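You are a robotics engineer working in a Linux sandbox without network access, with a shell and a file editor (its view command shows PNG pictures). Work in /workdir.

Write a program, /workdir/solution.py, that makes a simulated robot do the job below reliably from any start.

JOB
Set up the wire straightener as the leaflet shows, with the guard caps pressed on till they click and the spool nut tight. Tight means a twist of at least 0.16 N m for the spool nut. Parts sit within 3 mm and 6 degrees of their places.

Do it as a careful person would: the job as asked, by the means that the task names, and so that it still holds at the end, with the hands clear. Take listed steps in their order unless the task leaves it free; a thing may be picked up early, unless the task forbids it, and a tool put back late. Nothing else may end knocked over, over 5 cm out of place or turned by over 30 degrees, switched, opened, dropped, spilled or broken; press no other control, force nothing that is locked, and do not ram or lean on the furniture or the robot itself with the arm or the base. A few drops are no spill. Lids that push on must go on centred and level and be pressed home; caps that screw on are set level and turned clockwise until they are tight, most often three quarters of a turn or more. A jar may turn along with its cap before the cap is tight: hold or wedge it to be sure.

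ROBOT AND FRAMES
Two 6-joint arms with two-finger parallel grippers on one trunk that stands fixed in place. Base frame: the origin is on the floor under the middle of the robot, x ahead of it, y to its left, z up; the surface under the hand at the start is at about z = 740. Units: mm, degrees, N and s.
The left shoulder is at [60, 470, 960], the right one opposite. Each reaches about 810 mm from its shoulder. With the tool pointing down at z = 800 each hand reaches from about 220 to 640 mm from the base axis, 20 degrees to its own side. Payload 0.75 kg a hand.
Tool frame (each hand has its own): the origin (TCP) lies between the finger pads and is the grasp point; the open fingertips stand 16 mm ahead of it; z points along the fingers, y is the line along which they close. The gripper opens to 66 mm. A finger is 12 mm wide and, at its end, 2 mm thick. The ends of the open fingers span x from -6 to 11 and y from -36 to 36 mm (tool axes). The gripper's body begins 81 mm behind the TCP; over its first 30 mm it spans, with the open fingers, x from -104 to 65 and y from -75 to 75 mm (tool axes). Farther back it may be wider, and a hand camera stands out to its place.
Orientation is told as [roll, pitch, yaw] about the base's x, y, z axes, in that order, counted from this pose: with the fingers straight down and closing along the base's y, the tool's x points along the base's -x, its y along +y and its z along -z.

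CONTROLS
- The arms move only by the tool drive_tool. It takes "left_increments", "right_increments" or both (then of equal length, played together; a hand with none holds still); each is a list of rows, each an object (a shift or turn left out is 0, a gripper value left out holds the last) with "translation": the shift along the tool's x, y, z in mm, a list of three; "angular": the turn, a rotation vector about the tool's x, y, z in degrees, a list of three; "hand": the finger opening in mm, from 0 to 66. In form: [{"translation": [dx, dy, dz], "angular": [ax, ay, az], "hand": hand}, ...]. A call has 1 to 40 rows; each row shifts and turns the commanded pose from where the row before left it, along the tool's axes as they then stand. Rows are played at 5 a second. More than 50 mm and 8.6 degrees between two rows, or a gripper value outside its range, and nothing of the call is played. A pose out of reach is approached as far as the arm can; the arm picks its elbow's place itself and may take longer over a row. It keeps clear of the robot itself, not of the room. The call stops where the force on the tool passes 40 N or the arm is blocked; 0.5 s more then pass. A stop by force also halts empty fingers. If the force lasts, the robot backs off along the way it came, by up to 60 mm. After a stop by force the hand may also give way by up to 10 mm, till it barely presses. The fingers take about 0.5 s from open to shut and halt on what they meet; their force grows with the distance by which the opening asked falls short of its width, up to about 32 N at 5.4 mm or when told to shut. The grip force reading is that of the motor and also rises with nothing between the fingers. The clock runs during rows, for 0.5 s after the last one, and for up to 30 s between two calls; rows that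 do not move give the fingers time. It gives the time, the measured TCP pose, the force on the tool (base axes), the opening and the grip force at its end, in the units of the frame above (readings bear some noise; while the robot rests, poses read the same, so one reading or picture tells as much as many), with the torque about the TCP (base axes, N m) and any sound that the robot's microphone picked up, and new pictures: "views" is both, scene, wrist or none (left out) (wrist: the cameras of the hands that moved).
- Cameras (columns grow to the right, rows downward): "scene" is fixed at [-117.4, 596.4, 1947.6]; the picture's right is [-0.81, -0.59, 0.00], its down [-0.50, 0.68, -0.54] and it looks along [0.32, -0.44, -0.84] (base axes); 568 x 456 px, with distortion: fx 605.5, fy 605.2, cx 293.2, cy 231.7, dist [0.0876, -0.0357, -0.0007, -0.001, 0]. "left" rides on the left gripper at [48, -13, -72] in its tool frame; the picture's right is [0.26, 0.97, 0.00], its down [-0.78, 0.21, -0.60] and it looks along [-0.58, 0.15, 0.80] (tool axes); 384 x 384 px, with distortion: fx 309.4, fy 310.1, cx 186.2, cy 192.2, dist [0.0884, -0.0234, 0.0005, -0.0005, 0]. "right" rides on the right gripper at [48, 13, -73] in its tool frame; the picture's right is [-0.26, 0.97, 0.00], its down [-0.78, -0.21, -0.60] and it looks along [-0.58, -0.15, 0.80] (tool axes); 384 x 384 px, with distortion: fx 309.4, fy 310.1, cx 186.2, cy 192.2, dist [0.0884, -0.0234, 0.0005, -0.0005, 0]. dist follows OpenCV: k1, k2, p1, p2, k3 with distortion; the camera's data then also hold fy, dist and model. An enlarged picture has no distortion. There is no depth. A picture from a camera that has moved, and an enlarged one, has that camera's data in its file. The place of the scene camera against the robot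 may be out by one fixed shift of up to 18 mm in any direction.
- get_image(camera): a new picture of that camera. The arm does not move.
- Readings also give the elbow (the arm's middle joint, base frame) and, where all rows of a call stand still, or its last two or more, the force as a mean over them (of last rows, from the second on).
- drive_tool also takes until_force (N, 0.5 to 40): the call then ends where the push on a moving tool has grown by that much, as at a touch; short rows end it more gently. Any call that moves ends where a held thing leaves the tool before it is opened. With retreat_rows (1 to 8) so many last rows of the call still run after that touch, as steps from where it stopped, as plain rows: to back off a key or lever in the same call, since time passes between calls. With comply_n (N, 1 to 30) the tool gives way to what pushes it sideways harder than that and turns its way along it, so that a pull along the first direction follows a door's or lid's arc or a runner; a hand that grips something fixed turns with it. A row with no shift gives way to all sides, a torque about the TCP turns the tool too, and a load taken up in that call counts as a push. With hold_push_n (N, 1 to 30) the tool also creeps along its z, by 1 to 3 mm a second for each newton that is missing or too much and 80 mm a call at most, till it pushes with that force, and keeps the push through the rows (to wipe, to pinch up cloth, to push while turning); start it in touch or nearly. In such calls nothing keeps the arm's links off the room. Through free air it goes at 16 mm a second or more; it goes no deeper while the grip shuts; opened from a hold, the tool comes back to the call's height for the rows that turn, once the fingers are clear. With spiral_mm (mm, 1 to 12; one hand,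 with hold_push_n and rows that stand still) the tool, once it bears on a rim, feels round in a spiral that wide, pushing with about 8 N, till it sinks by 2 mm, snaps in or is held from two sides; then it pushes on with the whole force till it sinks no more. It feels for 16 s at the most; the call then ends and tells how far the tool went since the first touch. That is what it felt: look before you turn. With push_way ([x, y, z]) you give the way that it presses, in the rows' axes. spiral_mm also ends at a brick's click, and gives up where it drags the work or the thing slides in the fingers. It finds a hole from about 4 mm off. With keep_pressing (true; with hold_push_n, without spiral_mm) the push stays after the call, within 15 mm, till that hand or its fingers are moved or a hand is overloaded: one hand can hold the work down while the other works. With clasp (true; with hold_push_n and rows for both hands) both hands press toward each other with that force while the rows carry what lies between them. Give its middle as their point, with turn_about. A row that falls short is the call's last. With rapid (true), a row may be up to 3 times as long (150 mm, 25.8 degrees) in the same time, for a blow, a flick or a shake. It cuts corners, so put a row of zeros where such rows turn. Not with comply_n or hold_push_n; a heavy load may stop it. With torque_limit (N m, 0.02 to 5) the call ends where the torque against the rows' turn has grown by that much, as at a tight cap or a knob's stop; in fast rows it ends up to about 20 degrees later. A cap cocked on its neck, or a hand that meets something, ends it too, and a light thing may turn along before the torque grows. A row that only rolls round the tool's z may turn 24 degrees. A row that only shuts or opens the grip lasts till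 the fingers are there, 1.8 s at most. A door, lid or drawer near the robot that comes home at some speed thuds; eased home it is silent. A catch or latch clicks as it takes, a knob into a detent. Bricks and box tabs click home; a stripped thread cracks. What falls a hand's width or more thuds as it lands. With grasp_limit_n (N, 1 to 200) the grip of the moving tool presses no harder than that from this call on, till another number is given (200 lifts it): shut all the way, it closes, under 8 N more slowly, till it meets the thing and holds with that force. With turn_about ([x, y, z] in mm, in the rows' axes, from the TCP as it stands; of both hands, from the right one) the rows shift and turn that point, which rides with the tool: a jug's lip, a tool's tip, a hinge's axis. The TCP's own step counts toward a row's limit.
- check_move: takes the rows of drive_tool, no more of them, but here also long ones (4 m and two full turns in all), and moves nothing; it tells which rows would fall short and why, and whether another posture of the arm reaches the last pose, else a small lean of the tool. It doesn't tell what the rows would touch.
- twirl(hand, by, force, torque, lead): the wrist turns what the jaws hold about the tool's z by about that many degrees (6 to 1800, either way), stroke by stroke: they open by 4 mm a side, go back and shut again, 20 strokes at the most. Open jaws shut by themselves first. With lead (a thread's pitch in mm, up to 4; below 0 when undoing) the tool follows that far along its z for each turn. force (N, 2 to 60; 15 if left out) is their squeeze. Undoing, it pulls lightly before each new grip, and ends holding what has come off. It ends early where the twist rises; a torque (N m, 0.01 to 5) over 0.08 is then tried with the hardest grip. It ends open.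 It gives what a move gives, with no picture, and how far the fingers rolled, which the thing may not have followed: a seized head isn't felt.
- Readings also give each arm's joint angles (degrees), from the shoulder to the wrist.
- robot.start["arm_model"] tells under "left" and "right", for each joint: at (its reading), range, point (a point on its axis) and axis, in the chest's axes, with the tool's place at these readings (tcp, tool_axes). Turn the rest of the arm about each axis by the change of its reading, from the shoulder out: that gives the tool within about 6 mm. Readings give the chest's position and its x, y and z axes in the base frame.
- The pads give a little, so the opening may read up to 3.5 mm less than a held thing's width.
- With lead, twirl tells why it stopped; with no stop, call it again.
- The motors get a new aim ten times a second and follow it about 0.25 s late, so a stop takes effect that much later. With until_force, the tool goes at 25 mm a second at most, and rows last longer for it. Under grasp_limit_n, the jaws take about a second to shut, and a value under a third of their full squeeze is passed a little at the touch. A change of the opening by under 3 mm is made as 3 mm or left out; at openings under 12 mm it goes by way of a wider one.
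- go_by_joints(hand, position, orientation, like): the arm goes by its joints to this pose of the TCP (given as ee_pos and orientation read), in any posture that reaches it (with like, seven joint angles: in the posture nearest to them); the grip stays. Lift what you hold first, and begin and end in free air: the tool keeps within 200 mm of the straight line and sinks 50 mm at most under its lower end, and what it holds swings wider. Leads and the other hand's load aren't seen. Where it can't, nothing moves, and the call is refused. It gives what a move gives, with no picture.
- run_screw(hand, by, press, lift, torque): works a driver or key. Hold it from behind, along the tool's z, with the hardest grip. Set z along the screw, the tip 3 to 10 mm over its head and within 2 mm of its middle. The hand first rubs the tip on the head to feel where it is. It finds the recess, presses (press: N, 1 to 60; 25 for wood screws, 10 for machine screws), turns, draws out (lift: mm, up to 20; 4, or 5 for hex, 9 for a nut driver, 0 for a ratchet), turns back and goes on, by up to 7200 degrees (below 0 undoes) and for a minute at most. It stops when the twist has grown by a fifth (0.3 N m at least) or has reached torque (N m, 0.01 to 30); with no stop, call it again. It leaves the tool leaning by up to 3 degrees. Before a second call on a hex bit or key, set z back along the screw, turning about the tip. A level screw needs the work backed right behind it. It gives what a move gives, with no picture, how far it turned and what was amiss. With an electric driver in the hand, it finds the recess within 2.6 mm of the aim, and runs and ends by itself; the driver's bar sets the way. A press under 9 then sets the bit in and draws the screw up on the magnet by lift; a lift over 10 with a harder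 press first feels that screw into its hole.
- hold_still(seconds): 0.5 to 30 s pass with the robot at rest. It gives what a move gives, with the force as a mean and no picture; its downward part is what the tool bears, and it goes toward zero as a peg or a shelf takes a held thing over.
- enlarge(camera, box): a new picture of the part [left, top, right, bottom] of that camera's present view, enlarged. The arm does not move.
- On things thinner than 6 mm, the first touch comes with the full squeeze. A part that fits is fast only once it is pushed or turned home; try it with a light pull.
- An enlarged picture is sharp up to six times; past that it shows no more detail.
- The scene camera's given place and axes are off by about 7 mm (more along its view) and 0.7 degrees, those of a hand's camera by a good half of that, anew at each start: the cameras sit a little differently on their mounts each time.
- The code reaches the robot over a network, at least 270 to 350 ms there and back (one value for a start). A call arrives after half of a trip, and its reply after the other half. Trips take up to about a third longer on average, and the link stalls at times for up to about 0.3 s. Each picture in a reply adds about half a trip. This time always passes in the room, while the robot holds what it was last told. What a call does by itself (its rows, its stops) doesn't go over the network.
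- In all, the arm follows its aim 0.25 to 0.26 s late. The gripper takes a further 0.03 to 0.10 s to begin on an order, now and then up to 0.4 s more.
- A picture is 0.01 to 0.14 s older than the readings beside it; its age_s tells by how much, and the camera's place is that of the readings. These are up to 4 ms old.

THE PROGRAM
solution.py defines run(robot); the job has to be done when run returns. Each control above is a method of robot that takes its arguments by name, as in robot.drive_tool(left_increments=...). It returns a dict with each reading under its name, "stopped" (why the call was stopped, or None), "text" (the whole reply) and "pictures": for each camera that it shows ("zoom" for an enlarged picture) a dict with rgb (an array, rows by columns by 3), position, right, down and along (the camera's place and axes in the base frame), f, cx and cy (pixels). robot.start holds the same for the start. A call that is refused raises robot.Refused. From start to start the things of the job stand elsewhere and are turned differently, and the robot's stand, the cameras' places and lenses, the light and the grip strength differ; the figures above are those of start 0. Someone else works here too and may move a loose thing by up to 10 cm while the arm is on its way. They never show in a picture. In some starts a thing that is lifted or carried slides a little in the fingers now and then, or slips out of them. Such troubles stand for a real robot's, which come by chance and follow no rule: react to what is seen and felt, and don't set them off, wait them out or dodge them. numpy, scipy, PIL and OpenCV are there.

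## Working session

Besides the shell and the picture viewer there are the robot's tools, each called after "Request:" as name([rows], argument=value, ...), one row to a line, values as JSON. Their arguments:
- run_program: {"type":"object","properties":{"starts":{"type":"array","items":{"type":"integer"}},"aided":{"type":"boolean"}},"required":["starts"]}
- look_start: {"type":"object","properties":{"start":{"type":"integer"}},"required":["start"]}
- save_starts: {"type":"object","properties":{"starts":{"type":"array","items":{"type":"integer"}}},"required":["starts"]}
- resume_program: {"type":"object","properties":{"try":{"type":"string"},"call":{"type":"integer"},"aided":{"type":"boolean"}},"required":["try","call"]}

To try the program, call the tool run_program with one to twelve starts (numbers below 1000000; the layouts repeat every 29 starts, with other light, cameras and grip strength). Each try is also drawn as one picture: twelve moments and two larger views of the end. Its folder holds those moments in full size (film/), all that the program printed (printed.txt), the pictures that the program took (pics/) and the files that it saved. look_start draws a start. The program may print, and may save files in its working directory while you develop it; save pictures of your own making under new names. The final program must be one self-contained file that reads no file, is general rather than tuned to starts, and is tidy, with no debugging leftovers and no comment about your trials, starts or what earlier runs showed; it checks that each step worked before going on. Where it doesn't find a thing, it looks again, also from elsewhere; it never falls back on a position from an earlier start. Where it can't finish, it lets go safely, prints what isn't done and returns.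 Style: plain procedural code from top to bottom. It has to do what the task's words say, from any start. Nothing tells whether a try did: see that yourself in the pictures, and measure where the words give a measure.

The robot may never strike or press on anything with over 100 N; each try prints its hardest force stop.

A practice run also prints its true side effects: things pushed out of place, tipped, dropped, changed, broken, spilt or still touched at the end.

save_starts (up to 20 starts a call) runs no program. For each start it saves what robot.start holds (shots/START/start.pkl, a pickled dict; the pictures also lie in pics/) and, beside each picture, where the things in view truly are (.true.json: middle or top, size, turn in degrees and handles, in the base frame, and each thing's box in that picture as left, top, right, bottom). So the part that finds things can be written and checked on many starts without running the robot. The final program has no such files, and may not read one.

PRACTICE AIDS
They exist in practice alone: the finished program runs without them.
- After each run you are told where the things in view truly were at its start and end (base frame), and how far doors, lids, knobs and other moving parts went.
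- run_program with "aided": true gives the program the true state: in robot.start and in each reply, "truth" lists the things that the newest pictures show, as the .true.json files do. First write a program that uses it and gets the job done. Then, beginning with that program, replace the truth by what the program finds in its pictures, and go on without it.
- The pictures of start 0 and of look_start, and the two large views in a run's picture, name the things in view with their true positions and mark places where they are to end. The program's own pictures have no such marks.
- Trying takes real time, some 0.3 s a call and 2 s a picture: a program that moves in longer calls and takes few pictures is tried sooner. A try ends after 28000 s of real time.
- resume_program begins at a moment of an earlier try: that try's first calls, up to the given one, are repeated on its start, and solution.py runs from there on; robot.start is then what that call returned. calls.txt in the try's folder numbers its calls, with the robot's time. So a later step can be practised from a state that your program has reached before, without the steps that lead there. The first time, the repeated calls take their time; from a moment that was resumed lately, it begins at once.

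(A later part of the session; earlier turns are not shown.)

```bash
cd /workdir && cat src/f_survey.py src/c_models.py
```

```text
# ---------------------------------------------------------------- finding things
# An obstacle is an upright block with rounded corners: x, y, yaw, half length, half width, rounding, top.

MAP_CORNER, MAP_STEP, MAP_SHAPE = np.array([150.0, -640.0]), 2.0, (640, 400)
TRUNK = (0, 0, 0, 130, 620, 0, 836)
LIKELY, SURE = 0.88, 1.13
BRASS = ("brass roller", "nut")
LEANS = {"brass roller": (30, 90), "nylon roller": (30, 90), "cap": (30, 90, 150), "ring": (22,), "spool": (14, 90), "nut": (20, 50, 160)}


def block(pose, x, y, hx, hy, rounding, top):
    return (*carry(pose, (x, y, 0))[:2], heading(pose[:, 0]), hx, hy, rounding, top)


def level_gap(pts, blocks):
    """How far points are from each block's outline, seen from above; below zero inside."""
    x, y, yaw, hx, hy, rounding, _ = np.array(blocks, np.float32).T
    dx, dy = np.float32(pts[..., :1]) - x, np.float32(pts[..., 1:2]) - y
    a, b = np.abs(dx * np.cos(yaw) + dy * np.sin(yaw)) - hx, np.abs(dy * np.cos(yaw) - dx * np.sin(yaw)) - hy
    return np.hypot(np.maximum(a, 0), np.maximum(b, 0)) + np.minimum(np.maximum(a, b), 0) - rounding


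def part_block(part):
    pose = part["pose"]
    pts = carry(pose, part_points(part["kind"]))
    if part["kind"] in LATHES and abs(pose[2, 2]) > 0.8:
        return block(pose, 0, 0, 0, 0, np.linalg.norm(pts[:, :2] - pose[:2, 3], axis=1).max(), pts[:, 2].max())
    (x, y), size, angle = cv2.minAreaRect(np.float32(pts[:, :2]))
    return x, y, angle * DEG, size[0] / 2, size[1] / 2, 0, pts[:, 2].max()


def floors():
    """The level tops that a part may lie on."""
    return ([block(board, 0, 0, 120, 120, 0, BOARD) for board in SCENE["boards"]] + [block(SCENE["base"], 0, 0, 160, 45, 0, PLATE)])


def obstacles(without=None):
    base = SCENE["base"]
    out = floors() + [TRUNK] + SCENE["fixtures"] + [part_block(part) for part in SCENE["parts"] if part is not without]
    for x, y, wide, shoulder, _, tip in PEGS:
        out += [block(base, x, y, 0, 0, wide, PLATE + shoulder), block(base, x, y, 0, 0, 5, PLATE + tip)]
    return out


def headroom(poses, opening, blocks):
    """How much room the hand has to spare at each pose. Farther from the fingertips it needs more."""
    hand = hand_points(opening)
    pts = np.float32(poses[:, :3, :3] @ hand.T + poses[:, :3, 3:]).transpose(0, 2, 1)
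    room = 2 * (pts[..., 2] - TABLE)
    for one in blocks:
        low = pts[..., 2] < one[6] + 20
        room[low] = np.minimum(room[low], np.maximum(level_gap(pts[low], [one])[:, 0], 2 * (pts[low][:, 2] - one[6])))
    return (room / (1 + 0.035 * (16.3 - hand[:, 2]))).min(1) - 1.5


def floor_gap(kind, pose):
    """How far a part at this pose is above whatever is under it."""
    pts, tops = carry(pose, part_points(kind)), floors()
    return (pts[:, 2] - np.where(level_gap(pts, tops) < -4, [top[6] for top in tops], TABLE).max(1)).min()


def top_view(pics):
    """The colours of the table from above, cell by cell from the nearest picture, and the cells' places."""
    cols, rows = np.meshgrid(np.arange(MAP_SHAPE[1]), np.arange(MAP_SHAPE[0]))
    cells = np.dstack([MAP_CORNER[0] + cols * MAP_STEP, MAP_CORNER[1] + rows * MAP_STEP, np.full(MAP_SHAPE, BOARD)])
    colours, nearest = np.zeros(cells.shape, np.float32), np.full(MAP_SHAPE, np.inf)
    for pic in pics:
        seen = carry(inv(pic["camera"]), cells)
        uv, far = pixels(pic, seen), np.linalg.norm(seen, axis=2)
        use = in_view(pic, uv) & (seen[..., 2] > 50) & (far < nearest)
        layers = np.dstack(log_colours(pic, 1))
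        wood = (pic["free"] > 0) & (layers[..., 2] > 0.2) & (layers[..., 2] < 0.6)
        layers[..., 0] -= np.median(layers[..., 0][wood]) if wood.any() else 5
        colours[use], nearest[use] = sample(layers, uv)[use], far[use]
    return cells, colours, np.isfinite(nearest)


def find_board(cells, felt, known, side):
    """The pose of the square of felt on one side of the table, or None."""
    vote = np.float32(np.where(felt, 1, -1) * known)
    middle = (MAP_SHAPE[1] / 2, MAP_SHAPE[0] / 2)
    best, most = None, 0.45 * 114 ** 2
    for angle in np.arange(-44, 45, 1.0):
        warp = cv2.getRotationMatrix2D(middle, angle, 1) + [(0, 0, 120), (0, 0, 0)]
        turned = cv2.warpAffine(vote * (cells[..., 1] * side > 0), warp, (MAP_SHAPE[1] + 240, MAP_SHAPE[0]))
        score = 2 * cv2.boxFilter(turned, -1, (114, 114), normalize=False) - cv2.boxFilter(turned, -1, (124, 124), normalize=False)
        _, peak, _, spot = cv2.minMaxLoc(score)
        if peak > most:
            cell = cv2.invertAffineTransform(warp) @ (spot[0] - 0.5, spot[1] - 0.5, 1)
            best, most = flat_pose(*(MAP_CORNER + cell * MAP_STEP), BOARD, angle * DEG), peak
    return best


def map_table(pics):
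    """Finds the boards with their rack and rails, the leaflet, and the bare table. Tells whether both boards were seen."""
    cells, colours, known = top_view(pics)
    bright, red, yellow = np.moveaxis(colours, -1, 0)
    grey = known & (np.abs(red) < 0.13) & (np.abs(yellow - 0.05) < 0.13)
    boards = [find_board(cells, grey & (bright < -0.12), known, side) for side in (1, -1)]
    if any(board is None for board in boards):
        return False
    SCENE["boards"] = boards
    fixtures = [block(boards[0], -75, -52.5, 17, 60, 0, 763), (400, boards[1][1, 3] - 500, 0, 900, 200, 0, 2000)]
    fixtures += [block(boards[1], 80, y, 41, 6, 0, 761) for y in (-42, 42)]
    front = min(board[0, 3] for board in boards)
    _, felt_red, felt_yellow = np.median(colours[known & (level_gap(cells, floors()[:2]).min(2) < -20)], 0)
    red, yellow = red - felt_red, yellow - felt_yellow
    paper = known & (np.abs(red) < 0.08) & (np.abs(yellow + 0.02) < 0.09) & (bright > -0.6)
    paper &= (level_gap(cells, floors()).min(2) > 15) & (cells[..., 0] > front) & (np.abs(cells[..., 1]) < 420)
    _, labels, stats, _ = cv2.connectedComponentsWithStats(cv2.morphologyEx(np.uint8(paper), cv2.MORPH_OPEN, np.ones((4, 4), np.uint8)))
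    leaflet = cells[np.isin(labels, 1 + np.flatnonzero(stats[1:, 4] > 900))]
    for y in np.unique(leaflet[:, 1] // 40) * 40 + 20:
        foot = leaflet[np.abs(leaflet[:, 1] - y) <= 20, 0].min()
        fixtures += [(foot + 200 + back, y, 0, 200, 20, 0, top) for back, top in ((0, 860), (30, 1015))]
    wood = known & (yellow > 0.09) & (yellow - 1.2 * red < 0.32) & (red > 0) & (cells[..., 0] > front - 200)
    room = cv2.distanceTransform(cv2.medianBlur(np.uint8(wood), 7), cv2.DIST_L2, 5) * MAP_STEP
    SCENE.update(fixtures=fixtures, spots=cells[::8, ::8][room[::8, ::8] > 36] - (0, 0, BOARD - TABLE))
    return True


def tinted(pic, kind, blur=1.0):
    """The pixels that have the colour of this kind of part."""
    bright, red, yellow = log_colours(pic, blur)
    if kind in ("nylon roller", "cap", "spool"):
        tone = bright - yellow if kind == "nylon roller" else bright + np.maximum(red, 0)
        small = np.uint8(cv2.resize(np.where(pic["free"] > 0, tone, np.median(tone[pic["free"] > 0])), (48, 48), interpolation=cv2.INTER_AREA) * 40)
        tone = tone - cv2.resize(cv2.medianBlur(small, 31 if kind == "spool" else 15), tone.shape[::-1]) / 40
        mask = (tone > 0.28) & (yellow < 0.2) if kind == "nylon roller" else (tone < -0.6) & (yellow < 0.35) & (yellow > -0.2) & (red > -0.2)
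        mask |= (kind == "spool") & (yellow - 1.2 * red > 0.38)
    elif kind == "guard":
        mask = (red > 0.4) & (red < 0.8) & (yellow > 0.45) & (yellow - 1.2 * red < 0.38)
    else:
        mask = yellow < -0.25 if kind == "guide" else red > 0.8 if kind == "ring" else yellow - 1.2 * red > 0.38
    return np.uint8(mask & (pic["free"] > 0))


def blobs(pic, kind):
    """The places where a picture shows a patch with the colour and about the size of this kind of part."""
    mask = cv2.morphologyEx(tinted(pic, kind), cv2.MORPH_OPEN, np.ones((3, 3), np.uint8))
    join = 21 if kind == "guard" else 5
    count, labels = cv2.connectedComponents(cv2.morphologyEx(mask, cv2.MORPH_CLOSE, np.ones((join, join), np.uint8)))
    width = SIZES[kind][3]
    height = {"guide": 780, "guard": 765, "spool": 770}.get(kind, 757)
    found = []
    for label in range(1, count):
        uv = np.argwhere(labels == label)[:, ::-1]
        place = ground(pic, uv.mean(0), height)
        scale = carry(inv(pic["camera"]), place)[2] / pic["f"]
        short, long = np.sort(cv2.minAreaRect(np.float32(uv))[1]) * scale
        area = len(uv) * scale ** 2 / width ** 2
        shaped = area > 1 and short < 100 if kind == "guard" else 0.3 < area < 3 and short > 0.4 * width and long < 2.6 * width
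        whole = in_view(pic, np.vstack([uv + step for step in ((3, 0), (-3, 0), (0, 3), (0, -3))])).all()
        if shaped and 150 < place[0] < 900 and abs(place[1]) < 640:
            found.append({"place": place, "whole": whole, "spread": ground(pic, uv, height)})
    return found


def resting(kind, rot, place):
    """The pose of a part that is turned so and lies on whatever is under the place."""
    pose = frame(rot[:3, :3], place)
    return shift(0, 0, -floor_gap(kind, pose)) @ pose


def guesses(kind, blob):
    """The poses in which the part may be lying where a blob was seen, the usual one first."""
    place = blob["place"]
    if kind == "guard":
        (x, y), size, angle = cv2.minAreaRect(np.float32(blob["spread"][:, :2]))
        pose = flat_pose(x, y, 764, angle * DEG + (size[1] > size[0]) * np.pi / 2)
        return [pose @ shift(along * max(0, 168 - max(size)) / 2, 0, dz) for dz in (0, -16) for along in (0, -1, 1)]
    if kind == "guide":
        flat = [resting(kind, spin(2, yaw) @ spin(1, np.pi / 2), place) @ shift(0, 0, -14) for yaw in np.arange(12) * 30 * DEG]
        return [flat_pose(place[0], place[1], 762, yaw) for yaw in np.arange(90, 270, 20) * DEG] + flat
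    rots = [np.eye(4)] + [spin(0, np.pi)] * (kind not in EITHER_WAY_UP)
    for lean in LEANS[kind]:
        yaws = np.arange(0, 180 if kind in EITHER_WAY_UP else 360, 22.5) if lean == 90 else np.arange(0, 360, 45 if lean > 20 else 72)
        rots += [spin(2, yaw * DEG) @ spin(1, lean * DEG) for yaw in yaws]
    return [resting(kind, rot, place) for rot in rots]


def overlap(pic, mask, kind, pose):
    """How well a part's outline at this pose agrees with the patch of its colour, from 0 to 1."""
    shape = np.zeros_like(mask)
    cv2.fillConvexPoly(shape, cv2.convexHull(np.int32(project(pic, carry(pose, part_points(kind)[:30 if kind == "guide" else None])))), 1)
    shape &= pic["free"]
    near = cv2.dilate(shape, np.ones((25, 25), np.uint8))
    return (shape & mask).sum() / max((shape | (mask & near)).sum(), 1)


def read_part(kind, pic, poses):
    """The best fit of a part to a picture of it, starting from each of these poses. Level poses are preferred."""
    model, mask = part_model(kind), tinted(pic, kind, 2)
    reach = (20 if kind == "spool" else 10) * pic["f"] / np.linalg.norm(poses[0][:3, 3] - pic["camera"][:3, 3])
    fits = []
    for pose in poses:
        level = np.abs(pose[2, :3]).max() > 0.999
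        found = fit([(pic, model)], seek(pic, model, pose, reach), np.r_[6, 6, 6, 0.012 + 0.2 * (np.abs(pose[2, :3]) if level else np.ones(3))], 12)
        found["worth"] = found["score"] + 0.2 * overlap(pic, mask, kind, found["pose"]) + 0.2 * np.log(np.clip(found["count"], 1, 150) / 100) + 0.15 * level
        fits.append(found)
        if len(fits) > 1 and max(found["worth"] for found in fits) > SURE:
            break
    best = max(fits, key=lambda found: found["worth"])
    pose = best["pose"]
    if kind in LATHES and abs(pose[2, 2]) < 0.999:
        pose = pose @ spin(2, heading(pose[2]))
    return {"kind": kind, "pose": pose, "worth": best["worth"], "seat": None}


def middle(part):
    return carry(part["pose"], (0, 0, 16 * (part["kind"] == "guide")))


def forget(parts):
    SCENE["parts"] = [part for part in SCENE["parts"] if not any(part is other for other in parts)]


def loose_parts(kind):
    """The known parts of a kind that are not in place yet, the surest first."""
    return sorted((part for part in SCENE["parts"] if part["kind"] == kind and part["seat"] is None), key=lambda part: -part["worth"])


def scan(arm, kinds, wanted):
    """Looks for new parts of these kinds, at the places that are wanted, from where the hand is. Gives the picture."""
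    view = snap(arm)
    for kind in kinds:
        for blob in blobs(view, kind):
            uv = tuple(project(view, blob["place"]))
            outlines = [cv2.convexHull(np.float32(project(view, carry(part["pose"], part_points(part["kind"]))))) for part in SCENE["parts"]]
            near = [part for part, outline in zip(SCENE["parts"], outlines) if cv2.pointPolygonTest(outline, uv, True) > -5]
            if any(part["worth"] > SURE - 0.08 for part in near) or not wanted(blob["place"]) or not (blob["whole"] or kind == "guard"):
                continue
            pic = snap(arm, blob["place"], SIZES[kind][0] * 1.2 + 18)
            part = max((read_part(alike, pic, guesses(alike, blob)) for alike in (BRASS if kind in BRASS else [kind])), key=lambda part: part["worth"])
            trace("scan", pic["id"], kind, part["kind"], np.round(middle(part)), round(slant(part["pose"]) / DEG), "%.2f" % part["worth"])
            if part["worth"] > max([LIKELY] + [other["worth"] for other in near]):
                forget(near)
                SCENE["parts"].append(part)
    return view


def survey():
    """Maps the table and notes the parts on and round the boards. Tells whether the map is complete."""
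    pics = []
    for more in ((0, 0, 0), (50, 60, 40)):
        for arm, kinds in zip(ARMS.values(), (("spool", "ring", "guide", "nut", "cap"), ("guard", "brass roller", "nylon roller"))):
            for x, y, tilt in ((330, 380, -15), (470, 380, -15), (470, 180, -15), (330, 180, -15), (280, 40, -15), (400, 0, 0)):
                place = np.add((x, y, 1000), more) * (1, arm["side"], 1)
                travel(arm, within_reach(arm, shift(*place) @ hand_pose(0, tilt * DEG)), 66)
                pics.append(scan(arm, kinds, lambda spot: y > 100 < spot[1] * arm["side"] and spot[0] < SCENE["base"][0, 3] + 230))
            park(arm)
        if map_table(pics):
            return True
    return False


def search(kind, near):
    """Looks over the table, outward from a place, until a loose part of this kind is known. Gives it, or None."""
    xs = SCENE["boards"][0][0, 3] + np.array([-130, 0, 130])
    targets = sorted((np.array([x, y, BOARD]) for x in xs for y in range(-480, 481, 160)), key=lambda p: np.linalg.norm(p - near))
    for target, pitch in [(near, 25)] + [(target, pitch) for pitch in (20, 42) for target in targets]:
        if loose_parts(kind):
            break
        arm = take_turn(ARMS["left" if target[1] > 0 else "right"])
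        travel(arm, within_reach(arm, aim(arm, target, outward(arm, target), pitch * DEG, 290)), 66)
        scan(arm, [kind], lambda place: level_gap(place, [b for b in SCENE["fixtures"] if b[6] > 800]).min() > 0)
    return (loose_parts(kind) or [None])[0]


# ---------------------------------------------------------------- the parts, the base and the hand
# Turned parts have their origin in the middle and z along the bore. A guide has it at its shoulder, x across its faces.
# The base has its origin in the middle of the plate's top, x away from the spindle and y away from the label.

ROLLER = [(4.2, -9), (10.6, -9), (11, -8.6), (11, -1.16), (10, 0), (11, 1.16), (11, 8.6), (10.6, 9), (4.2, 9)], (1, 3, 5, 7)
LATHES = {
    "brass roller": ROLLER,
    "nylon roller": ROLLER,
    "cap": ([(4, -8), (9, -8), (9, 5.6), (8.3, 7.3), (7, 8), (0, 8)], (1, 4)),
    "ring": ([(5.55, -5), (20, -5), (20, 5), (5.55, 5)], (1, 2)),
    "spool": ([(5.65, -17), (26.64, -17), (27, -16.64), (27, -14.25), (25.2, -14.25), (25.2, 14.25), (27, 14.25),
               (27, 16.64), (26.64, 17), (5.65, 17)], (1, 8)),
    "nut": ([(4.3, -8), (8.5, -8), (8.5, -2.25), (14.2, -2.25), (14.2, 8), (4.3, 8)], (1, 3, 4)),
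}
GUIDE_OUTLINE = [(9 * np.cos(a), 24 + 9 * np.sin(a)) for a in np.arange(0, 181, 15) * DEG] + [(-9, 0), (9, 0)]
SLOTS = [(-72, 0), (142.8, 0)]
BACK_PINS = [(-12, 10.5), (32, 10.5), (76, 10.5)]
FRONT_PINS = [(10, -10.5), (54, -10.5)]
POSTS = [(-40, 18), (104, -18)]
SPINDLE = (-125, 0)
# radius round the z axis, lowest and highest z, width in the grip, height of the grip
SIZES = {"brass roller": (11, -9, 9, 22, 0), "nylon roller": (11, -9, 9, 22, 0), "cap": (9, -8, 8, 18, 0), "ring": (20, -5, 5, 40, 0),
         "spool": (27, -17, 17, 54, 4), "nut": (14.2, -8, 8, 28.4, 3), "guide": (9, -11, 33, 18, 18), "guard": (88, -3, 3, 56, 0)}
EITHER_WAY_UP = ("brass roller", "nylon roller", "ring", "spool")
# x, y, radius of the shoulder, its height, radius of the tip, its height
PEGS = ([(*p, 7, 12.8, 2.9, 30.7) for p in BACK_PINS + FRONT_PINS] + [(*p, 7, 32.2, 2.4, 48.2) for p in POSTS]
        + [(*SPINDLE, 0, 0, 2.85, 59)])


def guide_edges(eye):
    order = [1, 2, 0]
    eye = eye[order]
    rows = prism_edges(GUIDE_OUTLINE, 4, eye, 1.3, (-0.6, -0.5, 1))
    if abs(unit(eye)[2]) > 0.3:
        rows.append(circle_edge((0, 22, 4 * np.sign(eye[2])), 4.5, 24, (1, 0, 0)))
    rows = np.vstack(rows)
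    rows[:, :9] = rows[:, :9].reshape(-1, 3, 3)[:, :, np.argsort(order)].reshape(-1, 9)
    return rows


def guard_edges(eye):
    rows = prism_edges([(84, 28), (-84, 28), (-84, -28), (84, -28)], 3, eye, 2.5, (1, -0.6, -0.4))
    return np.vstack(rows + [circle_edge((72 * sign, -18 * sign, 3), 4.15, 24, ANY, 0.3) for sign in (1, -1)])


def part_model(kind):
    if kind in LATHES:
        return lambda eye: lathe_edges(*LATHES[kind], eye)
    return guide_edges if kind == "guide" else guard_edges


def part_points(kind):
    """Points on the outside of a part that span it."""
    if kind in LATHES:
        return np.vstack([circle_edge((0, 0, z), r, 16, ANY)[:, :3] for r, z in LATHES[kind][0][1:-1]])
    if kind == "guard":
        return np.array([(x, y, z) for x in np.linspace(-84, 84, 9) for y in (-28, 28) for z in (-3, 3)])
    return np.array([(x, y, z) for x in (-4, 4) for y, z in GUIDE_OUTLINE] + [(x, y, -11) for x in (-2.5, 2.5) for y in (-6, 6)])


def base_edges(eye):
    """The edges of the base that the parts on it leave in view, and those of the guard once it is on."""
    steel = (1, 0.3, 0.5)
    rows = box_edges(0, 0, 0, 160, 45, (-1, 0.3, 0), 3)
    for side in rows:
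        if (eye - side[0, :3]) @ side[0, 6:9] > 0:
            side[:, 9:] = (0, 1, 1, 0.3)
    rows += box_edges(10, -36, 0, 50.2, 5.65, steel, 3)
    for x, y in SLOTS:
        rows += box_edges(x, y, 0, 2.75, 6.3, (0, -1, -1), 1.8)
    seated = [(part["kind"], inv(SCENE["base"]) @ part["pose"]) for part in SCENE["parts"] if part["seat"] is not None]
    drums = [(*pose[:2, 3], SIZES[kind][0] + 2, pose[2, 3] + SIZES[kind][1] - 2, pose[2, 3] + SIZES[kind][2] + 2) for kind, pose in seated if kind != "guard"]
    for x, y, wide, shoulder, narrow, tip in PEGS:
        rows.append(circle_edge((x, y, tip), narrow, 12, steel))
        drums.append((x, y, narrow + 2, shoulder, tip - 0.5))
        if wide:
            rows.append(circle_edge((x, y, shoulder), wide, 24, steel))
            drums.append((x, y, wide + 0.6, 0, shoulder - 0.5))
    rows = np.vstack(rows)
    for pose in [pose for kind, pose in seated if kind == "guard"]:
        ray = eye - rows[:, :3]
        through = carry(inv(pose), rows[:, :3] + ray * (pose[2, 3] - rows[:, 2:3]) / ray[:, 2:])
        guard = guard_edges(carry(inv(pose), eye))[:-48]
        guard[:, :9] = np.hstack([carry(pose, guard[:, :3]), guard[:, 3:6] @ pose[:3, :3].T, guard[:, 6:9] @ pose[:3, :3].T])
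        rows = np.vstack([rows[(rows[:, 2] > 32) | (np.abs(through[:, :2]) > (91, 35)).any(1)], guard])
    return rows[~hidden(rows[:, :3], eye, drums)]


def finger_corners(opening, side, back):
    """The corners of one finger in the tool's frame, from its tip to z = back."""
    tip = np.array([(-2.2, 0, 16.3), (7.7, 0, 16.3), (7.7, 1.7, 16.3), (-2.2, 1.7, 16.3)])
    root = np.array([(-16.5, 3.9, -24), (15.6, 3.9, -24), (15.6, 19.7, -24), (-16.5, 11, -24)])
    return (np.vstack([tip, tip + (root - tip) * (16.3 - back) / 40.3]) + (0, opening / 2, 0)) * (1, side, 1)


def finger_model(opening):
    def edges(eye):
        rows = []
        for side in (1, -1):
            pts = finger_corners(opening, side, -24)
            hull = ConvexHull((pts - eye)[:, :2] / (pts - eye)[:, 2:]).vertices
            for a, b in zip(hull, np.roll(hull, 1)):
                if min(a, b) < 4:
                    out = unit((pts[a] + pts[b]) / 2 - 0.7 * pts[:4].mean(0) - 0.3 * pts[4:].mean(0))
                    rows.append(line_edge(pts[a], pts[b], out, (-1, -1, -1), 1.4))
        return np.vstack(rows)
    return edges


def hand_points(opening):
    """Points on the fingers, the camera, the gripper's body and the wrist, in the tool's frame."""
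    pts = []
    for side in (1, -1):
        for back in (16.3, 11, 5, -3, -12, -24, -40, -60):
            corners = finger_corners(opening, side, back)[4:]
            pts += [corners, (corners[2:3] + corners[3:]) / 2]
    for xs, half, z in (((30, 66), 32, -64), ((-25, 25), 75, -81), ((-104, -65), 45, -97), ((-135, -45, 60), 50, -150), ((-55, 55), 55, -210)):
        pts.append([(x, y, z) for x in xs for y in np.linspace(-half, half, 5)])
    return np.vstack(pts)
```

```bash
cd /workdir && cat src/a_geom.py src/d_arm.py src/e_calib.py
```

```text
"""Sets up the wire straightener: guides, rollers, guard, caps, brake ring, spool and nut.

Units are mm, N and radians. A pose is a 4 x 4 matrix in the robot's base frame unless told otherwise.
"""
import re

import cv2
import numpy as np
from scipy.optimize import least_squares
from scipy.spatial import ConvexHull
from scipy.spatial.transform import Rotation

DEG = np.pi / 180
UP = np.array([0.0, 0.0, 1.0])
TABLE, BOARD, PLATE = 740.0, 749.0, 758.0

ARMS = {}
SCENE = {}


# ---------------------------------------------------------------- geometry

def unit(v):
    v = np.asarray(v, float)
    return v / (np.linalg.norm(v, axis=-1, keepdims=True) + 1e-12)


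def frame(rot=np.eye(3), pos=(0, 0, 0)):
    pos = np.asarray(pos, float)
    out = np.zeros(np.broadcast_shapes(rot.shape[:-2], pos.shape[:-1]) + (4, 4))
    out[..., :3, :3], out[..., :3, 3], out[..., 3, 3] = rot, pos, 1
    return out


def shift(x, y, z):
    return frame(pos=(x, y, z))


def spin(axis, angle):
    """Poses that turn about the x, y or z axis (0, 1, 2) by one angle or an array of them."""
    out = np.zeros(np.shape(angle) + (4, 4))
    i, j = (axis + 1) % 3, (axis + 2) % 3
    out[..., axis, axis] = out[..., 3, 3] = 1
    out[..., i, i] = out[..., j, j] = np.cos(angle)
    out[..., j, i], out[..., i, j] = np.sin(angle), -np.sin(angle)
    return out


def turn(vec):
    return cv2.Rodrigues(np.asarray(vec, float))[0]


def inv(pose):
    return np.linalg.inv(pose)


def carry(pose, pts):
    """Points given in the frame of a pose, or of each of an array of poses, in the outer frame."""
    return np.asarray(pts, float) @ np.swapaxes(pose[..., :3, :3], -1, -2) + (pose[:3, 3] if pose.ndim == 2 else pose[:, None, :3, 3])


def nudge(pose, step):
    """The pose after a shift and a rotation vector along its own axes."""
    return pose @ frame(turn(step[3:]), step[:3])


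def gap(a, b):
    """The step that nudges pose a to pose b."""
    rel = inv(a) @ b
    return np.r_[rel[:3, 3], Rotation.from_matrix(rel[:3, :3]).as_rotvec()]


def heading(vec):
    return np.arctan2(vec[..., 1], vec[..., 0])


def slant(pose):
    """The angle between a pose's z axis and the vertical."""
    return np.arccos(np.clip(pose[..., 2, 2], -1, 1))


def flat_pose(x, y, z, yaw):
    return shift(x, y, z) @ spin(2, yaw)


def levelled(base):
    """A fitted pose of the base, set level on the table."""
    return flat_pose(base[0, 3], base[1, 3], PLATE, heading(base[:, 0]))


def hand_pose(yaw, tilt):
    """The tool at the origin, fingers down and tilted toward the yaw's direction."""
    return spin(2, yaw) @ spin(1, np.pi - tilt)


# ---------------------------------------------------------------- moving the arms
# Joint angles are counted about the axes z, y, y, z, y, z of the upright arm. The true angles are those read plus
# the arm's "offset"; "bend" is what is left between the flange and the fingers.

UPPER_ARM, UPPER_LEAN, FOREARM, HAND = 305.85, 11.23 * DEG, 300.0, 199.8
JOINT_LOW = np.array([-170, -100, 41, -150, 12, -168]) * DEG
JOINT_HIGH = np.array([170, 67, 165, 150, 121, 168]) * DEG
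JOINT_STIFFNESS = np.array([43, 265, 227, 10.4, 37.2, 10.4]) * 1000
CRUISE = 862.0


def flange_pose(arm, q):
    q = np.moveaxis(q, -1, 0)
    upper = shift(*arm["shoulder"]) @ spin(2, q[0]) @ spin(1, q[1] + UPPER_LEAN) @ shift(0, 0, UPPER_ARM)
    wrist = upper @ spin(1, q[2] - UPPER_LEAN) @ shift(0, 0, FOREARM)
    return wrist @ spin(2, q[3]) @ spin(1, q[4]) @ spin(2, q[5]) @ shift(0, 0, HAND)


def flange_angles(arm, pose):
    """The elbow-up joint angles for one pose or an array of them; out of reach, the elbow is straight."""
    wrist = pose[..., :3, 3] - HAND * pose[..., :3, 2] - arm["shoulder"]
    elbow = np.arccos(np.clip(((wrist ** 2).sum(-1) - UPPER_ARM ** 2 - FOREARM ** 2) / (2 * UPPER_ARM * FOREARM), -1, 1))
    upper = (np.arctan2(np.hypot(wrist[..., 0], wrist[..., 1]), wrist[..., 2])
             - np.arctan2(FOREARM * np.sin(elbow), UPPER_ARM + FOREARM * np.cos(elbow)))
    rest = spin(1, -upper - elbow) @ spin(2, -heading(wrist)) @ pose
    return np.stack([heading(wrist), upper - UPPER_LEAN, elbow + UPPER_LEAN, heading(rest[..., 2]), slant(rest),
                     np.arctan2(rest[..., 2, 1], -rest[..., 2, 0])], -1)


def tool_pose(arm, q=None):
    """Where the fingers truly are at these joint readings, or at the present ones."""
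    return flange_pose(arm, (arm["q"] if q is None else q) + arm["offset"]) @ arm["bend"]


def tool_angles(arm, pose):
    return flange_angles(arm, pose @ inv(arm["bend"])) - arm["offset"]


def reachable(arm, pose):
    q = tool_angles(arm, pose)
    clear_of_trunk = q[..., 0] * arm["side"] > -67 * DEG
    return ((q > JOINT_LOW) & (q < JOINT_HIGH)).all(-1) & (q[..., 2] + arm["offset"][2] > JOINT_LOW[2]) & clear_of_trunk


def take_readings(reply):
    for hand, arm in ARMS.items():
        if hand + "_ee_pos" in reply:
            rot = Rotation.from_euler("xyz", reply[hand + "_orientation"], degrees=True).as_matrix()
            arm["read"] = frame(rot, reply[hand + "_ee_pos"]) @ spin(1, np.pi)
            arm["q"] = flange_angles(arm, arm["read"])
            arm["width"] = reply[hand + "_gripper_width"]
            arm["force"] = np.array(reply[hand + "_wrist_force"])


def call(control, **options):
    reply = getattr(SCENE["robot"], control)(**options)
    take_readings(reply)
    SCENE["sounds"] += re.findall("snap|click|pop", str(reply.get("heard")))
    return reply


def joint_lag(arm, q, sense):
    """How far the command has to lead each joint: its sag, and its friction against the sense (-1 to 1) of its move."""
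    lever = UPPER_ARM * np.sin(q[1] + UPPER_LEAN) + FOREARM * np.sin(q[1] + q[2])
    friction = np.array([0.13, 0.35 + 0.0011 * lever, 0.22, 0.16, 0.2, 0.17])
    return arm["sag"] + (np.array([0, -0.0026 * lever, -0.4, 0, 0, 0]) + sense * friction) * DEG


def play(arm, commands, opening=None, **options):
    """Drives the arm through commanded poses. After a stop the command is only roughly known."""
    rows, reply = [], None
    for command in commands:
        step = gap(arm["command"], command)
        for left in range(int(max(np.linalg.norm(step[:3]) / 48, np.linalg.norm(step[3:]) / (8.3 * DEG))) + 1, 0, -1):
            step = gap(arm["command"], command) / left
            arm["command"] = nudge(arm["command"], step)
            rows.append({"translation": step[:3].tolist(), "angular": (step[3:] / DEG).tolist()})
            if opening is not None:
                rows[-1]["hand"] = float(np.clip(opening, 0, 66))
    for first in range(0, len(rows), 40):
        reply = call("drive_tool", **{arm["hand"] + "_increments": rows[first:first + 40]}, **options)
        if "out of reach" in reply["text"]:
            reply = dict(reply, stopped="out of reach")
        if reply["stopped"]:
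            lose_command(arm)
            break
    return reply


def lose_command(arm):
    arm.update(command=arm["read"], known=False, sense=np.zeros(6))


def regain_command(arm):
    """Gives the arm an absolute command where it is, so that the steps that follow add up to known poses."""
    arm["sag"] = np.zeros(6)
    command = flange_pose(arm, arm["q"] + joint_lag(arm, arm["q"], 0))
    angles = Rotation.from_matrix((command @ spin(1, np.pi))[:3, :3]).as_euler("xyz", degrees=True)
    like = np.insert(arm["q"] / DEG * (arm["side"] * -1.0) ** np.array([1, 0, 0, 1, 0, 1]), 2, 0)
    try:
        call("go_by_joints", hand=arm["hand"], position=command[:3, 3].tolist(), orientation=angles.tolist(), like=like.tolist())
    except SCENE["robot"].Refused:
        trace("REFUSED")
        return
    arm.update(command=command, known=True, sense=np.zeros(6))


def follow(arm, path, opening=None, free=True, push=0, **options):
    """Leads the joints along a path of readings, pushing straight down with a force for each of them.
    In free air, what is left of the lag is learned from the result."""
    commands, last = [], arm["q"]
    for q, force in zip(path, np.broadcast_to(push, len(path))):
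        arm["sense"] = np.clip(arm["sense"] + (q - last) / (0.12 * DEG), -1, 1)
        levers = (tool_pose(arm, q)[2, 3] - tool_pose(arm, q + 0.001 * np.eye(6))[:, 2, 3]) / 0.001
        commands.append(q + joint_lag(arm, q, arm["sense"]) + force * levers / JOINT_STIFFNESS)
        last = q
    reply = play(arm, flange_pose(arm, np.array(commands)), opening, **options)
    if free and not reply["stopped"]:
        arm["sag"] = np.clip(arm["sag"] + np.clip(0.6 * (last - arm["q"]), -0.6 * DEG, 0.6 * DEG), -1.2 * DEG, 1.2 * DEG)
        arm["known"] &= np.linalg.norm(tool_pose(arm)[:3, 3] - tool_pose(arm, last)[:3, 3]) < 12
    return reply


def eased(n):
    """Fractions of a move, row by row, that start and end gently."""
    part = np.arange(1, n + 1) / n
    return (part + (1 - np.cos(np.pi * part)) / 2) / 2


def straight(arm, goal, pace=20, opening=None, **options):
    """Moves the fingers in a straight line, by about pace mm a row."""
    start = tool_pose(arm)
    step = gap(start, goal)
    n = int(max(np.linalg.norm(step[:3]) / pace, np.linalg.norm(step[3:]) / (5 * DEG))) + 1
    return follow(arm, tool_angles(arm, np.array([nudge(start, step * part) for part in eased(n)])), opening, **options)


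def settle(arm, goal, within, tries=4):
    """Corrects the fingers' place until they are this near to the goal, level and in height."""
    for _ in range(tries):
        miss = goal[:3, 3] - tool_pose(arm)[:3, 3]
        if np.hypot(miss[0], miss[1]) < within[0] and abs(miss[2]) < within[1]:
            return
        straight(arm, goal)


def set_fingers(arm, opening, rows=1, **options):
    return play(arm, [arm["command"]] * rows, opening, **options)


def travel(arm, goal, opening=None):
    """Goes to a pose by the joints, with the fingers above everything on the table for the way across."""
    start, end = arm["q"], tool_angles(arm, goal)
    here = tool_pose(arm)
    far = np.linalg.norm(goal[:2, 3] - here[:2, 3]) + 150 * np.linalg.norm(gap(here, goal)[3:])
    part = np.linspace(0, 1, 60)
    poses = tool_pose(arm, start + np.outer(part, end - start))
    floor = min(CRUISE, max(here[2, 3], goal[2, 3]) + far / 2)
    poses[:, 2, 3] = np.maximum(poses[:, 2, 3], floor)
    poses[1:-1] = [within_reach(arm, pose) for pose in poses[1:-1]]
    poses = np.concatenate([frame(here[:3, :3], np.linspace(here[:3, 3], poses[0, :3, 3], 15)), poses,
                            frame(goal[:3, :3], np.linspace(poses[-1, :3, 3], goal[:3, 3], 15))])
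    path = tool_angles(arm, poses)
    path[:, 5] = np.unwrap(path[:, 5])
    path[0], path[-1] = start, end
    moves = np.diff(tool_pose(arm, path)[:, :3, 3], axis=0)
    length = np.r_[0, np.cumsum(np.maximum(np.linalg.norm(moves, axis=1) / 30, np.abs(np.diff(path, axis=0)).max(1) / (6 * DEG)) + 1e-6)]
    marks = eased(int(length[-1]) + 1) * length[-1]
    reply = follow(arm, np.stack([np.interp(marks, length, joint) for joint in path.T], -1), opening)
    if reply["stopped"] in (None, "out of reach"):
        if not arm["known"]:
            regain_command(arm)
        if 6 < np.linalg.norm(gap(tool_pose(arm), goal)[:3]) < 25:
            straight(arm, goal)
    return np.linalg.norm(gap(tool_pose(arm), goal)[:3]) < 8


def within_reach(arm, pose):
    """A pose drawn in toward the shoulder as far as the elbow and the tall things in the room need."""
    inward = unit((arm["shoulder"] - pose[:3, 3]) * (1, 1, 0))
    poses = frame(pose[:3, :3], pose[:3, 3] + np.outer(np.arange(0, 150, 5), inward))
    bent = tool_angles(arm, poses)[:, 2] + min(0, arm["offset"][2]) > JOINT_LOW[2] - 3 * DEG
    tall = [one for one in SCENE["fixtures"] if one[6] > 800 and level_gap(pose[:3, 3], [one]) < 200]
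    return poses[np.argmax(2 * bent + (headroom(poses, 66, tall) > 3))]


def snap(arm, middle=None, radius=None, fingers=True):
    """A picture from the hand's camera: all of its view, or enlarged round a ball. The fingers count as covered."""
    camera = tool_pose(arm) @ arm["mount"]
    box = [0, 0, 384, 384]
    if middle is not None:
        seen = carry(inv(camera), middle)
        half = np.clip(arm["f"] * radius / max(seen[2], 20), 32, 192)
        corner = np.clip(pixels(arm, seen) - half, 0, 384 - 2 * half)
        box = [int(v) for v in (*corner, *(np.floor(corner) + int(2 * half)))]
    zoom = call("enlarge", camera=arm["hand"], box=box)["pictures"]["zoom"]
    pic = picture(zoom["rgb"] * arm["balance"], zoom["f"], (zoom["cx"], zoom["cy"]), camera)
    for side in (1, -1) if fingers else ():
        cover(pic, carry(tool_pose(arm), finger_corners(arm["width"], side, -48)), 1 + pic["f"] / 150)
    return pic


# ---------------------------------------------------------------- calibration

def wake(robot):
    """Sets up what is known before anything has been looked at."""
    SCENE.clear()
    SCENE.update(robot=robot, sounds=[], boards=[], fixtures=[], parts=[], base=None, load=None, dice=np.random.default_rng(0))
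    for hand, side in (("left", 1), ("right", -1)):
        shoulder = np.add(robot.start["chest position"], robot.start["arm_model"][hand]["point"][1])
        ARMS[hand] = {"hand": hand, "side": side, "shoulder": np.round(shoulder), "offset": np.zeros(6), "bend": np.eye(4),
                      "balance": np.ones(3)}
    take_readings(robot.start)
    for hand, arm in ARMS.items():
        shot = robot.start["pictures"][hand]
        axes = Rotation.from_matrix(np.array([shot["right"], shot["down"], shot["along"]]).T).as_matrix()
        arm.update(mount=inv(arm["read"]) @ frame(axes, shot["position"]), f=shot["f"], c=np.array([shot["cx"], shot["cy"]]))
        lose_command(arm)
        regain_command(arm)


def aim(arm, target, yaw, pitch, distance):
    """The tool's pose from which the camera sees the target just ahead of the fingertips, pitch off the vertical."""
    ray = unit(np.array([-0.36, 0.1 * arm["side"], 0.93]))
    pose = hand_pose(yaw, pitch - 21 * DEG)
    return frame(pose[:3, :3], target - carry(pose, arm["mount"][:3, 3] + ray * distance))


def outward(arm, point):
    return heading(point - arm["shoulder"])


def park(arm):
    return travel(arm, shift(300, 400 * arm["side"], 950) @ hand_pose(0, 0))


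def take_turn(arm):
    """Parks the other arm, if it is out over the table's middle, and gives this one."""
    for other in ARMS.values():
        if other is not arm and other["read"][1, 3] * other["side"] < 330:
            park(other)
    return arm


def find_mount(arm):
    """Finds where the camera sits on the hand from the outlines of the fingers."""
    views = []
    for opening in (14, 40, 66):
        set_fingers(arm, opening, 3)
        pic = snap(arm, fingers=False)
        pic["camera"] = arm["mount"]
        views.append((pic, finger_model(arm["width"])))
    fits = [fit(views, seek(*view, np.eye(4), 36, scales=(0.86, 0.93, 1, 1.07, 1.14)), [4, 4, 6, 0.005, 0.005, 0.005], 9, np.eye(4))
            for view in views]
    best = max(fits, key=lambda found: found["score"])
    trace("mount", arm["hand"], np.round(gap(np.eye(4), best["pose"]), 3), [round(f["score"], 2) for f in fits])
    if best["score"] > 0.6:
        arm["mount"] = inv(best["pose"]) @ arm["mount"]
    return best["score"] > 0.6


def calibrate(sightings):
    """Finds the joint offsets of both arms, and the base's pose, that best explain the sightings of the base."""
    scale = np.tile(np.r_[np.full(6, 2 * DEG), np.full(3, 1.0), np.full(3, 0.3 * DEG)], 2)
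    first = SCENE["base"]

    def misfit(x):
        for arm, part in zip(ARMS.values(), (x[:24] * scale).reshape(2, 12)):
            arm.update(offset=part[:6], bend=nudge(np.eye(4), part[6:]))
        SCENE["base"] = flat_pose(first[0, 3] + x[24], first[1, 3] + x[25], PLATE, heading(first[:, 0]) + x[26] * DEG)
        return np.concatenate([white @ gap(tool_pose(arm, q) @ seen, SCENE["base"]) for arm, q, seen, white in sightings] + [x[:24]])

    left = misfit(least_squares(misfit, np.zeros(27), loss="soft_l1", f_scale=2, max_nfev=30).x)
    trace("calibrate", np.round(np.sqrt((left[:-24].reshape(-1, 6) ** 2).mean(1)), 1), [np.round(a["offset"] / DEG, 1) for a in ARMS.values()])


def sighting(arm, found):
    """What one fit of the base tells: the joint readings, its pose in the tool's frame, and the weights of its errors."""
    seen = inv(tool_pose(arm)) @ found["pose"]
    rot = seen[:3, :3].T
    lever = np.block([[rot, rot @ np.cross(seen[:3, 3], np.eye(3))], [np.zeros((3, 3)), rot]])
    blur = lever @ np.diag([0.4] * 3 + [0.12 * DEG] * 3) ** 2 @ lever.T + 4 * inv(found["info"] + 1e-4 * np.eye(6))
    return arm, arm["q"], seen, inv(np.linalg.cholesky(blur))


def log_colours(pic, blur):
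    """Brightness, redness and yellowness, as logarithms."""
    r, g, b = np.moveaxis(np.log(cv2.GaussianBlur(pic["rgb"], (0, 0), blur) + 6), -1, 0)
    return g, r - g, g - b


def spot_base(pic):
    """Fits the base to the largest green patch in a picture. Gives the fit and the patch's middle."""
    _, red, yellow = log_colours(pic, 1.5)
    green = np.uint8((red < -0.22) & (yellow > -0.12) & (pic["free"] > 0))
    count, labels = cv2.connectedComponents(cv2.morphologyEx(green, cv2.MORPH_OPEN, np.ones((5, 5), np.uint8)))
    patches = [ground(pic, np.argwhere(labels == label)[:, ::-1], PLATE)[:, :2] for label in range(1, count)]
    patches = sorted((np.float32(pts) for pts in patches if pts[:, 0].mean() < 800 and abs(pts[:, 1].mean()) < 350), key=len, reverse=True)
    if not patches or len(patches[0]) < 500:
        return None, None
    pts = patches[0]
    for more in patches[1:]:
        short, long = np.sort(cv2.minAreaRect(np.vstack([pts, more]))[1])
        pts = np.vstack([pts, more]) if short < 118 and long < 360 else pts
    (x, y), size, angle = cv2.minAreaRect(pts)
    yaw = angle * DEG + (size[1] > size[0]) * np.pi / 2
    spare = max(0, 320 - max(size)) / 2
    guesses = [flat_pose(x, y, PLATE, yaw + flip) @ shift(along, 0, 0) for flip in (0, np.pi) for along in ({-spare, 0, spare} if spare > 12 else {0})]
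    fits = [fit([(pic, base_edges)], seek(pic, base_edges, guess, 24, (-4, -2, 0, 2, 4), (0.94, 1, 1.06)), [20, 20, 20, 0.1, 0.1, 0.1], 9)
            for guess in guesses]
    trace("spot", round(x), round(y), np.round(size), [round(f["score"], 2) for f in fits])
    return max(fits, key=lambda found: found["score"]), np.array([x, y, PLATE])


def find_base(arm):
    """Searches the middle of the table for the base. Gives its fit, or None."""
    for x, y in ((420, 0), (330, 0), (540, 0), (430, 130), (430, -130)):
        target = np.array([x, y, PLATE])
        for _ in range(3):
            travel(arm, within_reach(arm, aim(arm, target, outward(arm, target), 30 * DEG, 350)))
            found, target = spot_base(snap(arm))
            if found is None:
                break
            if found["score"] > 0.65 and found["count"] > 200:
                return found
    return None


def see_base(pic):
    """Fits the base within some centimetres of where it is believed to be."""
    start = seek(pic, base_edges, SCENE["base"], 45, (-4, -2, 0, 2, 4), (0.93, 1, 1.07))
    return fit([(pic, base_edges)], start, [20, 20, 20, 0.1, 0.1, 0.1], 9)


def label_colours(pic, base):
    """The colours that a picture shows of the base's white label."""
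    uv = project(pic, carry(base, [(x, y, 0) for x in range(-38, 59, 2) for y in (-39, -36, -33)]))
    return sample(pic["rgb"], uv[None])[0][in_view(pic, uv)]


def learn_arms():
    """Calibrates both hands' cameras and arms on the base. Tells whether that worked."""
    sightings = []
    for arm in ARMS.values():
        park(arm)
    for arm in ARMS.values():
        for x, y in ((470, 380), (420, 250), (480, 450)):
            travel(arm, shift(x, y * arm["side"], 880) @ hand_pose(0, -10 * DEG))
            if find_mount(arm):
                break
        found = find_base(arm)
        if found is None:
            return False
        if SCENE["base"] is None:
            SCENE["base"] = found["pose"]
        sightings.append(sighting(arm, found))
        calibrate(sightings)
        label = np.zeros((0, 3))
        ends = sorted((carry(SCENE["base"], (x, 0, 0)) for x in (-70, 70)), key=lambda p: np.linalg.norm(p - arm["shoulder"]))
        for end, swing, pitch, distance in ((0, -65, 25, 210), (0, 0, 5, 230), (0, 65, 25, 210), (1, 25, 50, 200), (1, -25, 40, 260), (0, 0, 55, 190)):
            pose = aim(arm, ends[end], outward(arm, ends[end]) + swing * DEG, pitch * DEG, distance)
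            pose[2, 3] = max(pose[2, 3], CRUISE)
            travel(arm, within_reach(arm, pose))
            pic = snap(arm)
            found = see_base(pic)
            trace("view", round(found["score"], 2), round(found["count"]))
            if found["score"] > 0.65 and found["count"] > 100:
                sightings.append(sighting(arm, found))
                calibrate(sightings)
                label = np.vstack([label, label_colours(pic, found["pose"])])
        if len(label) > 40:
            white = np.median(label[label.sum(1) >= np.median(label.sum(1))], 0)
            arm["balance"] = np.clip(white.mean() / white * (1.01, 1, 0.985), 0.85, 1.15) ** 1.25
            trace("balance", arm["balance"])
        park(arm)
        if sum(other is arm for other, *_ in sightings) < 3:
            return False
    return True
```

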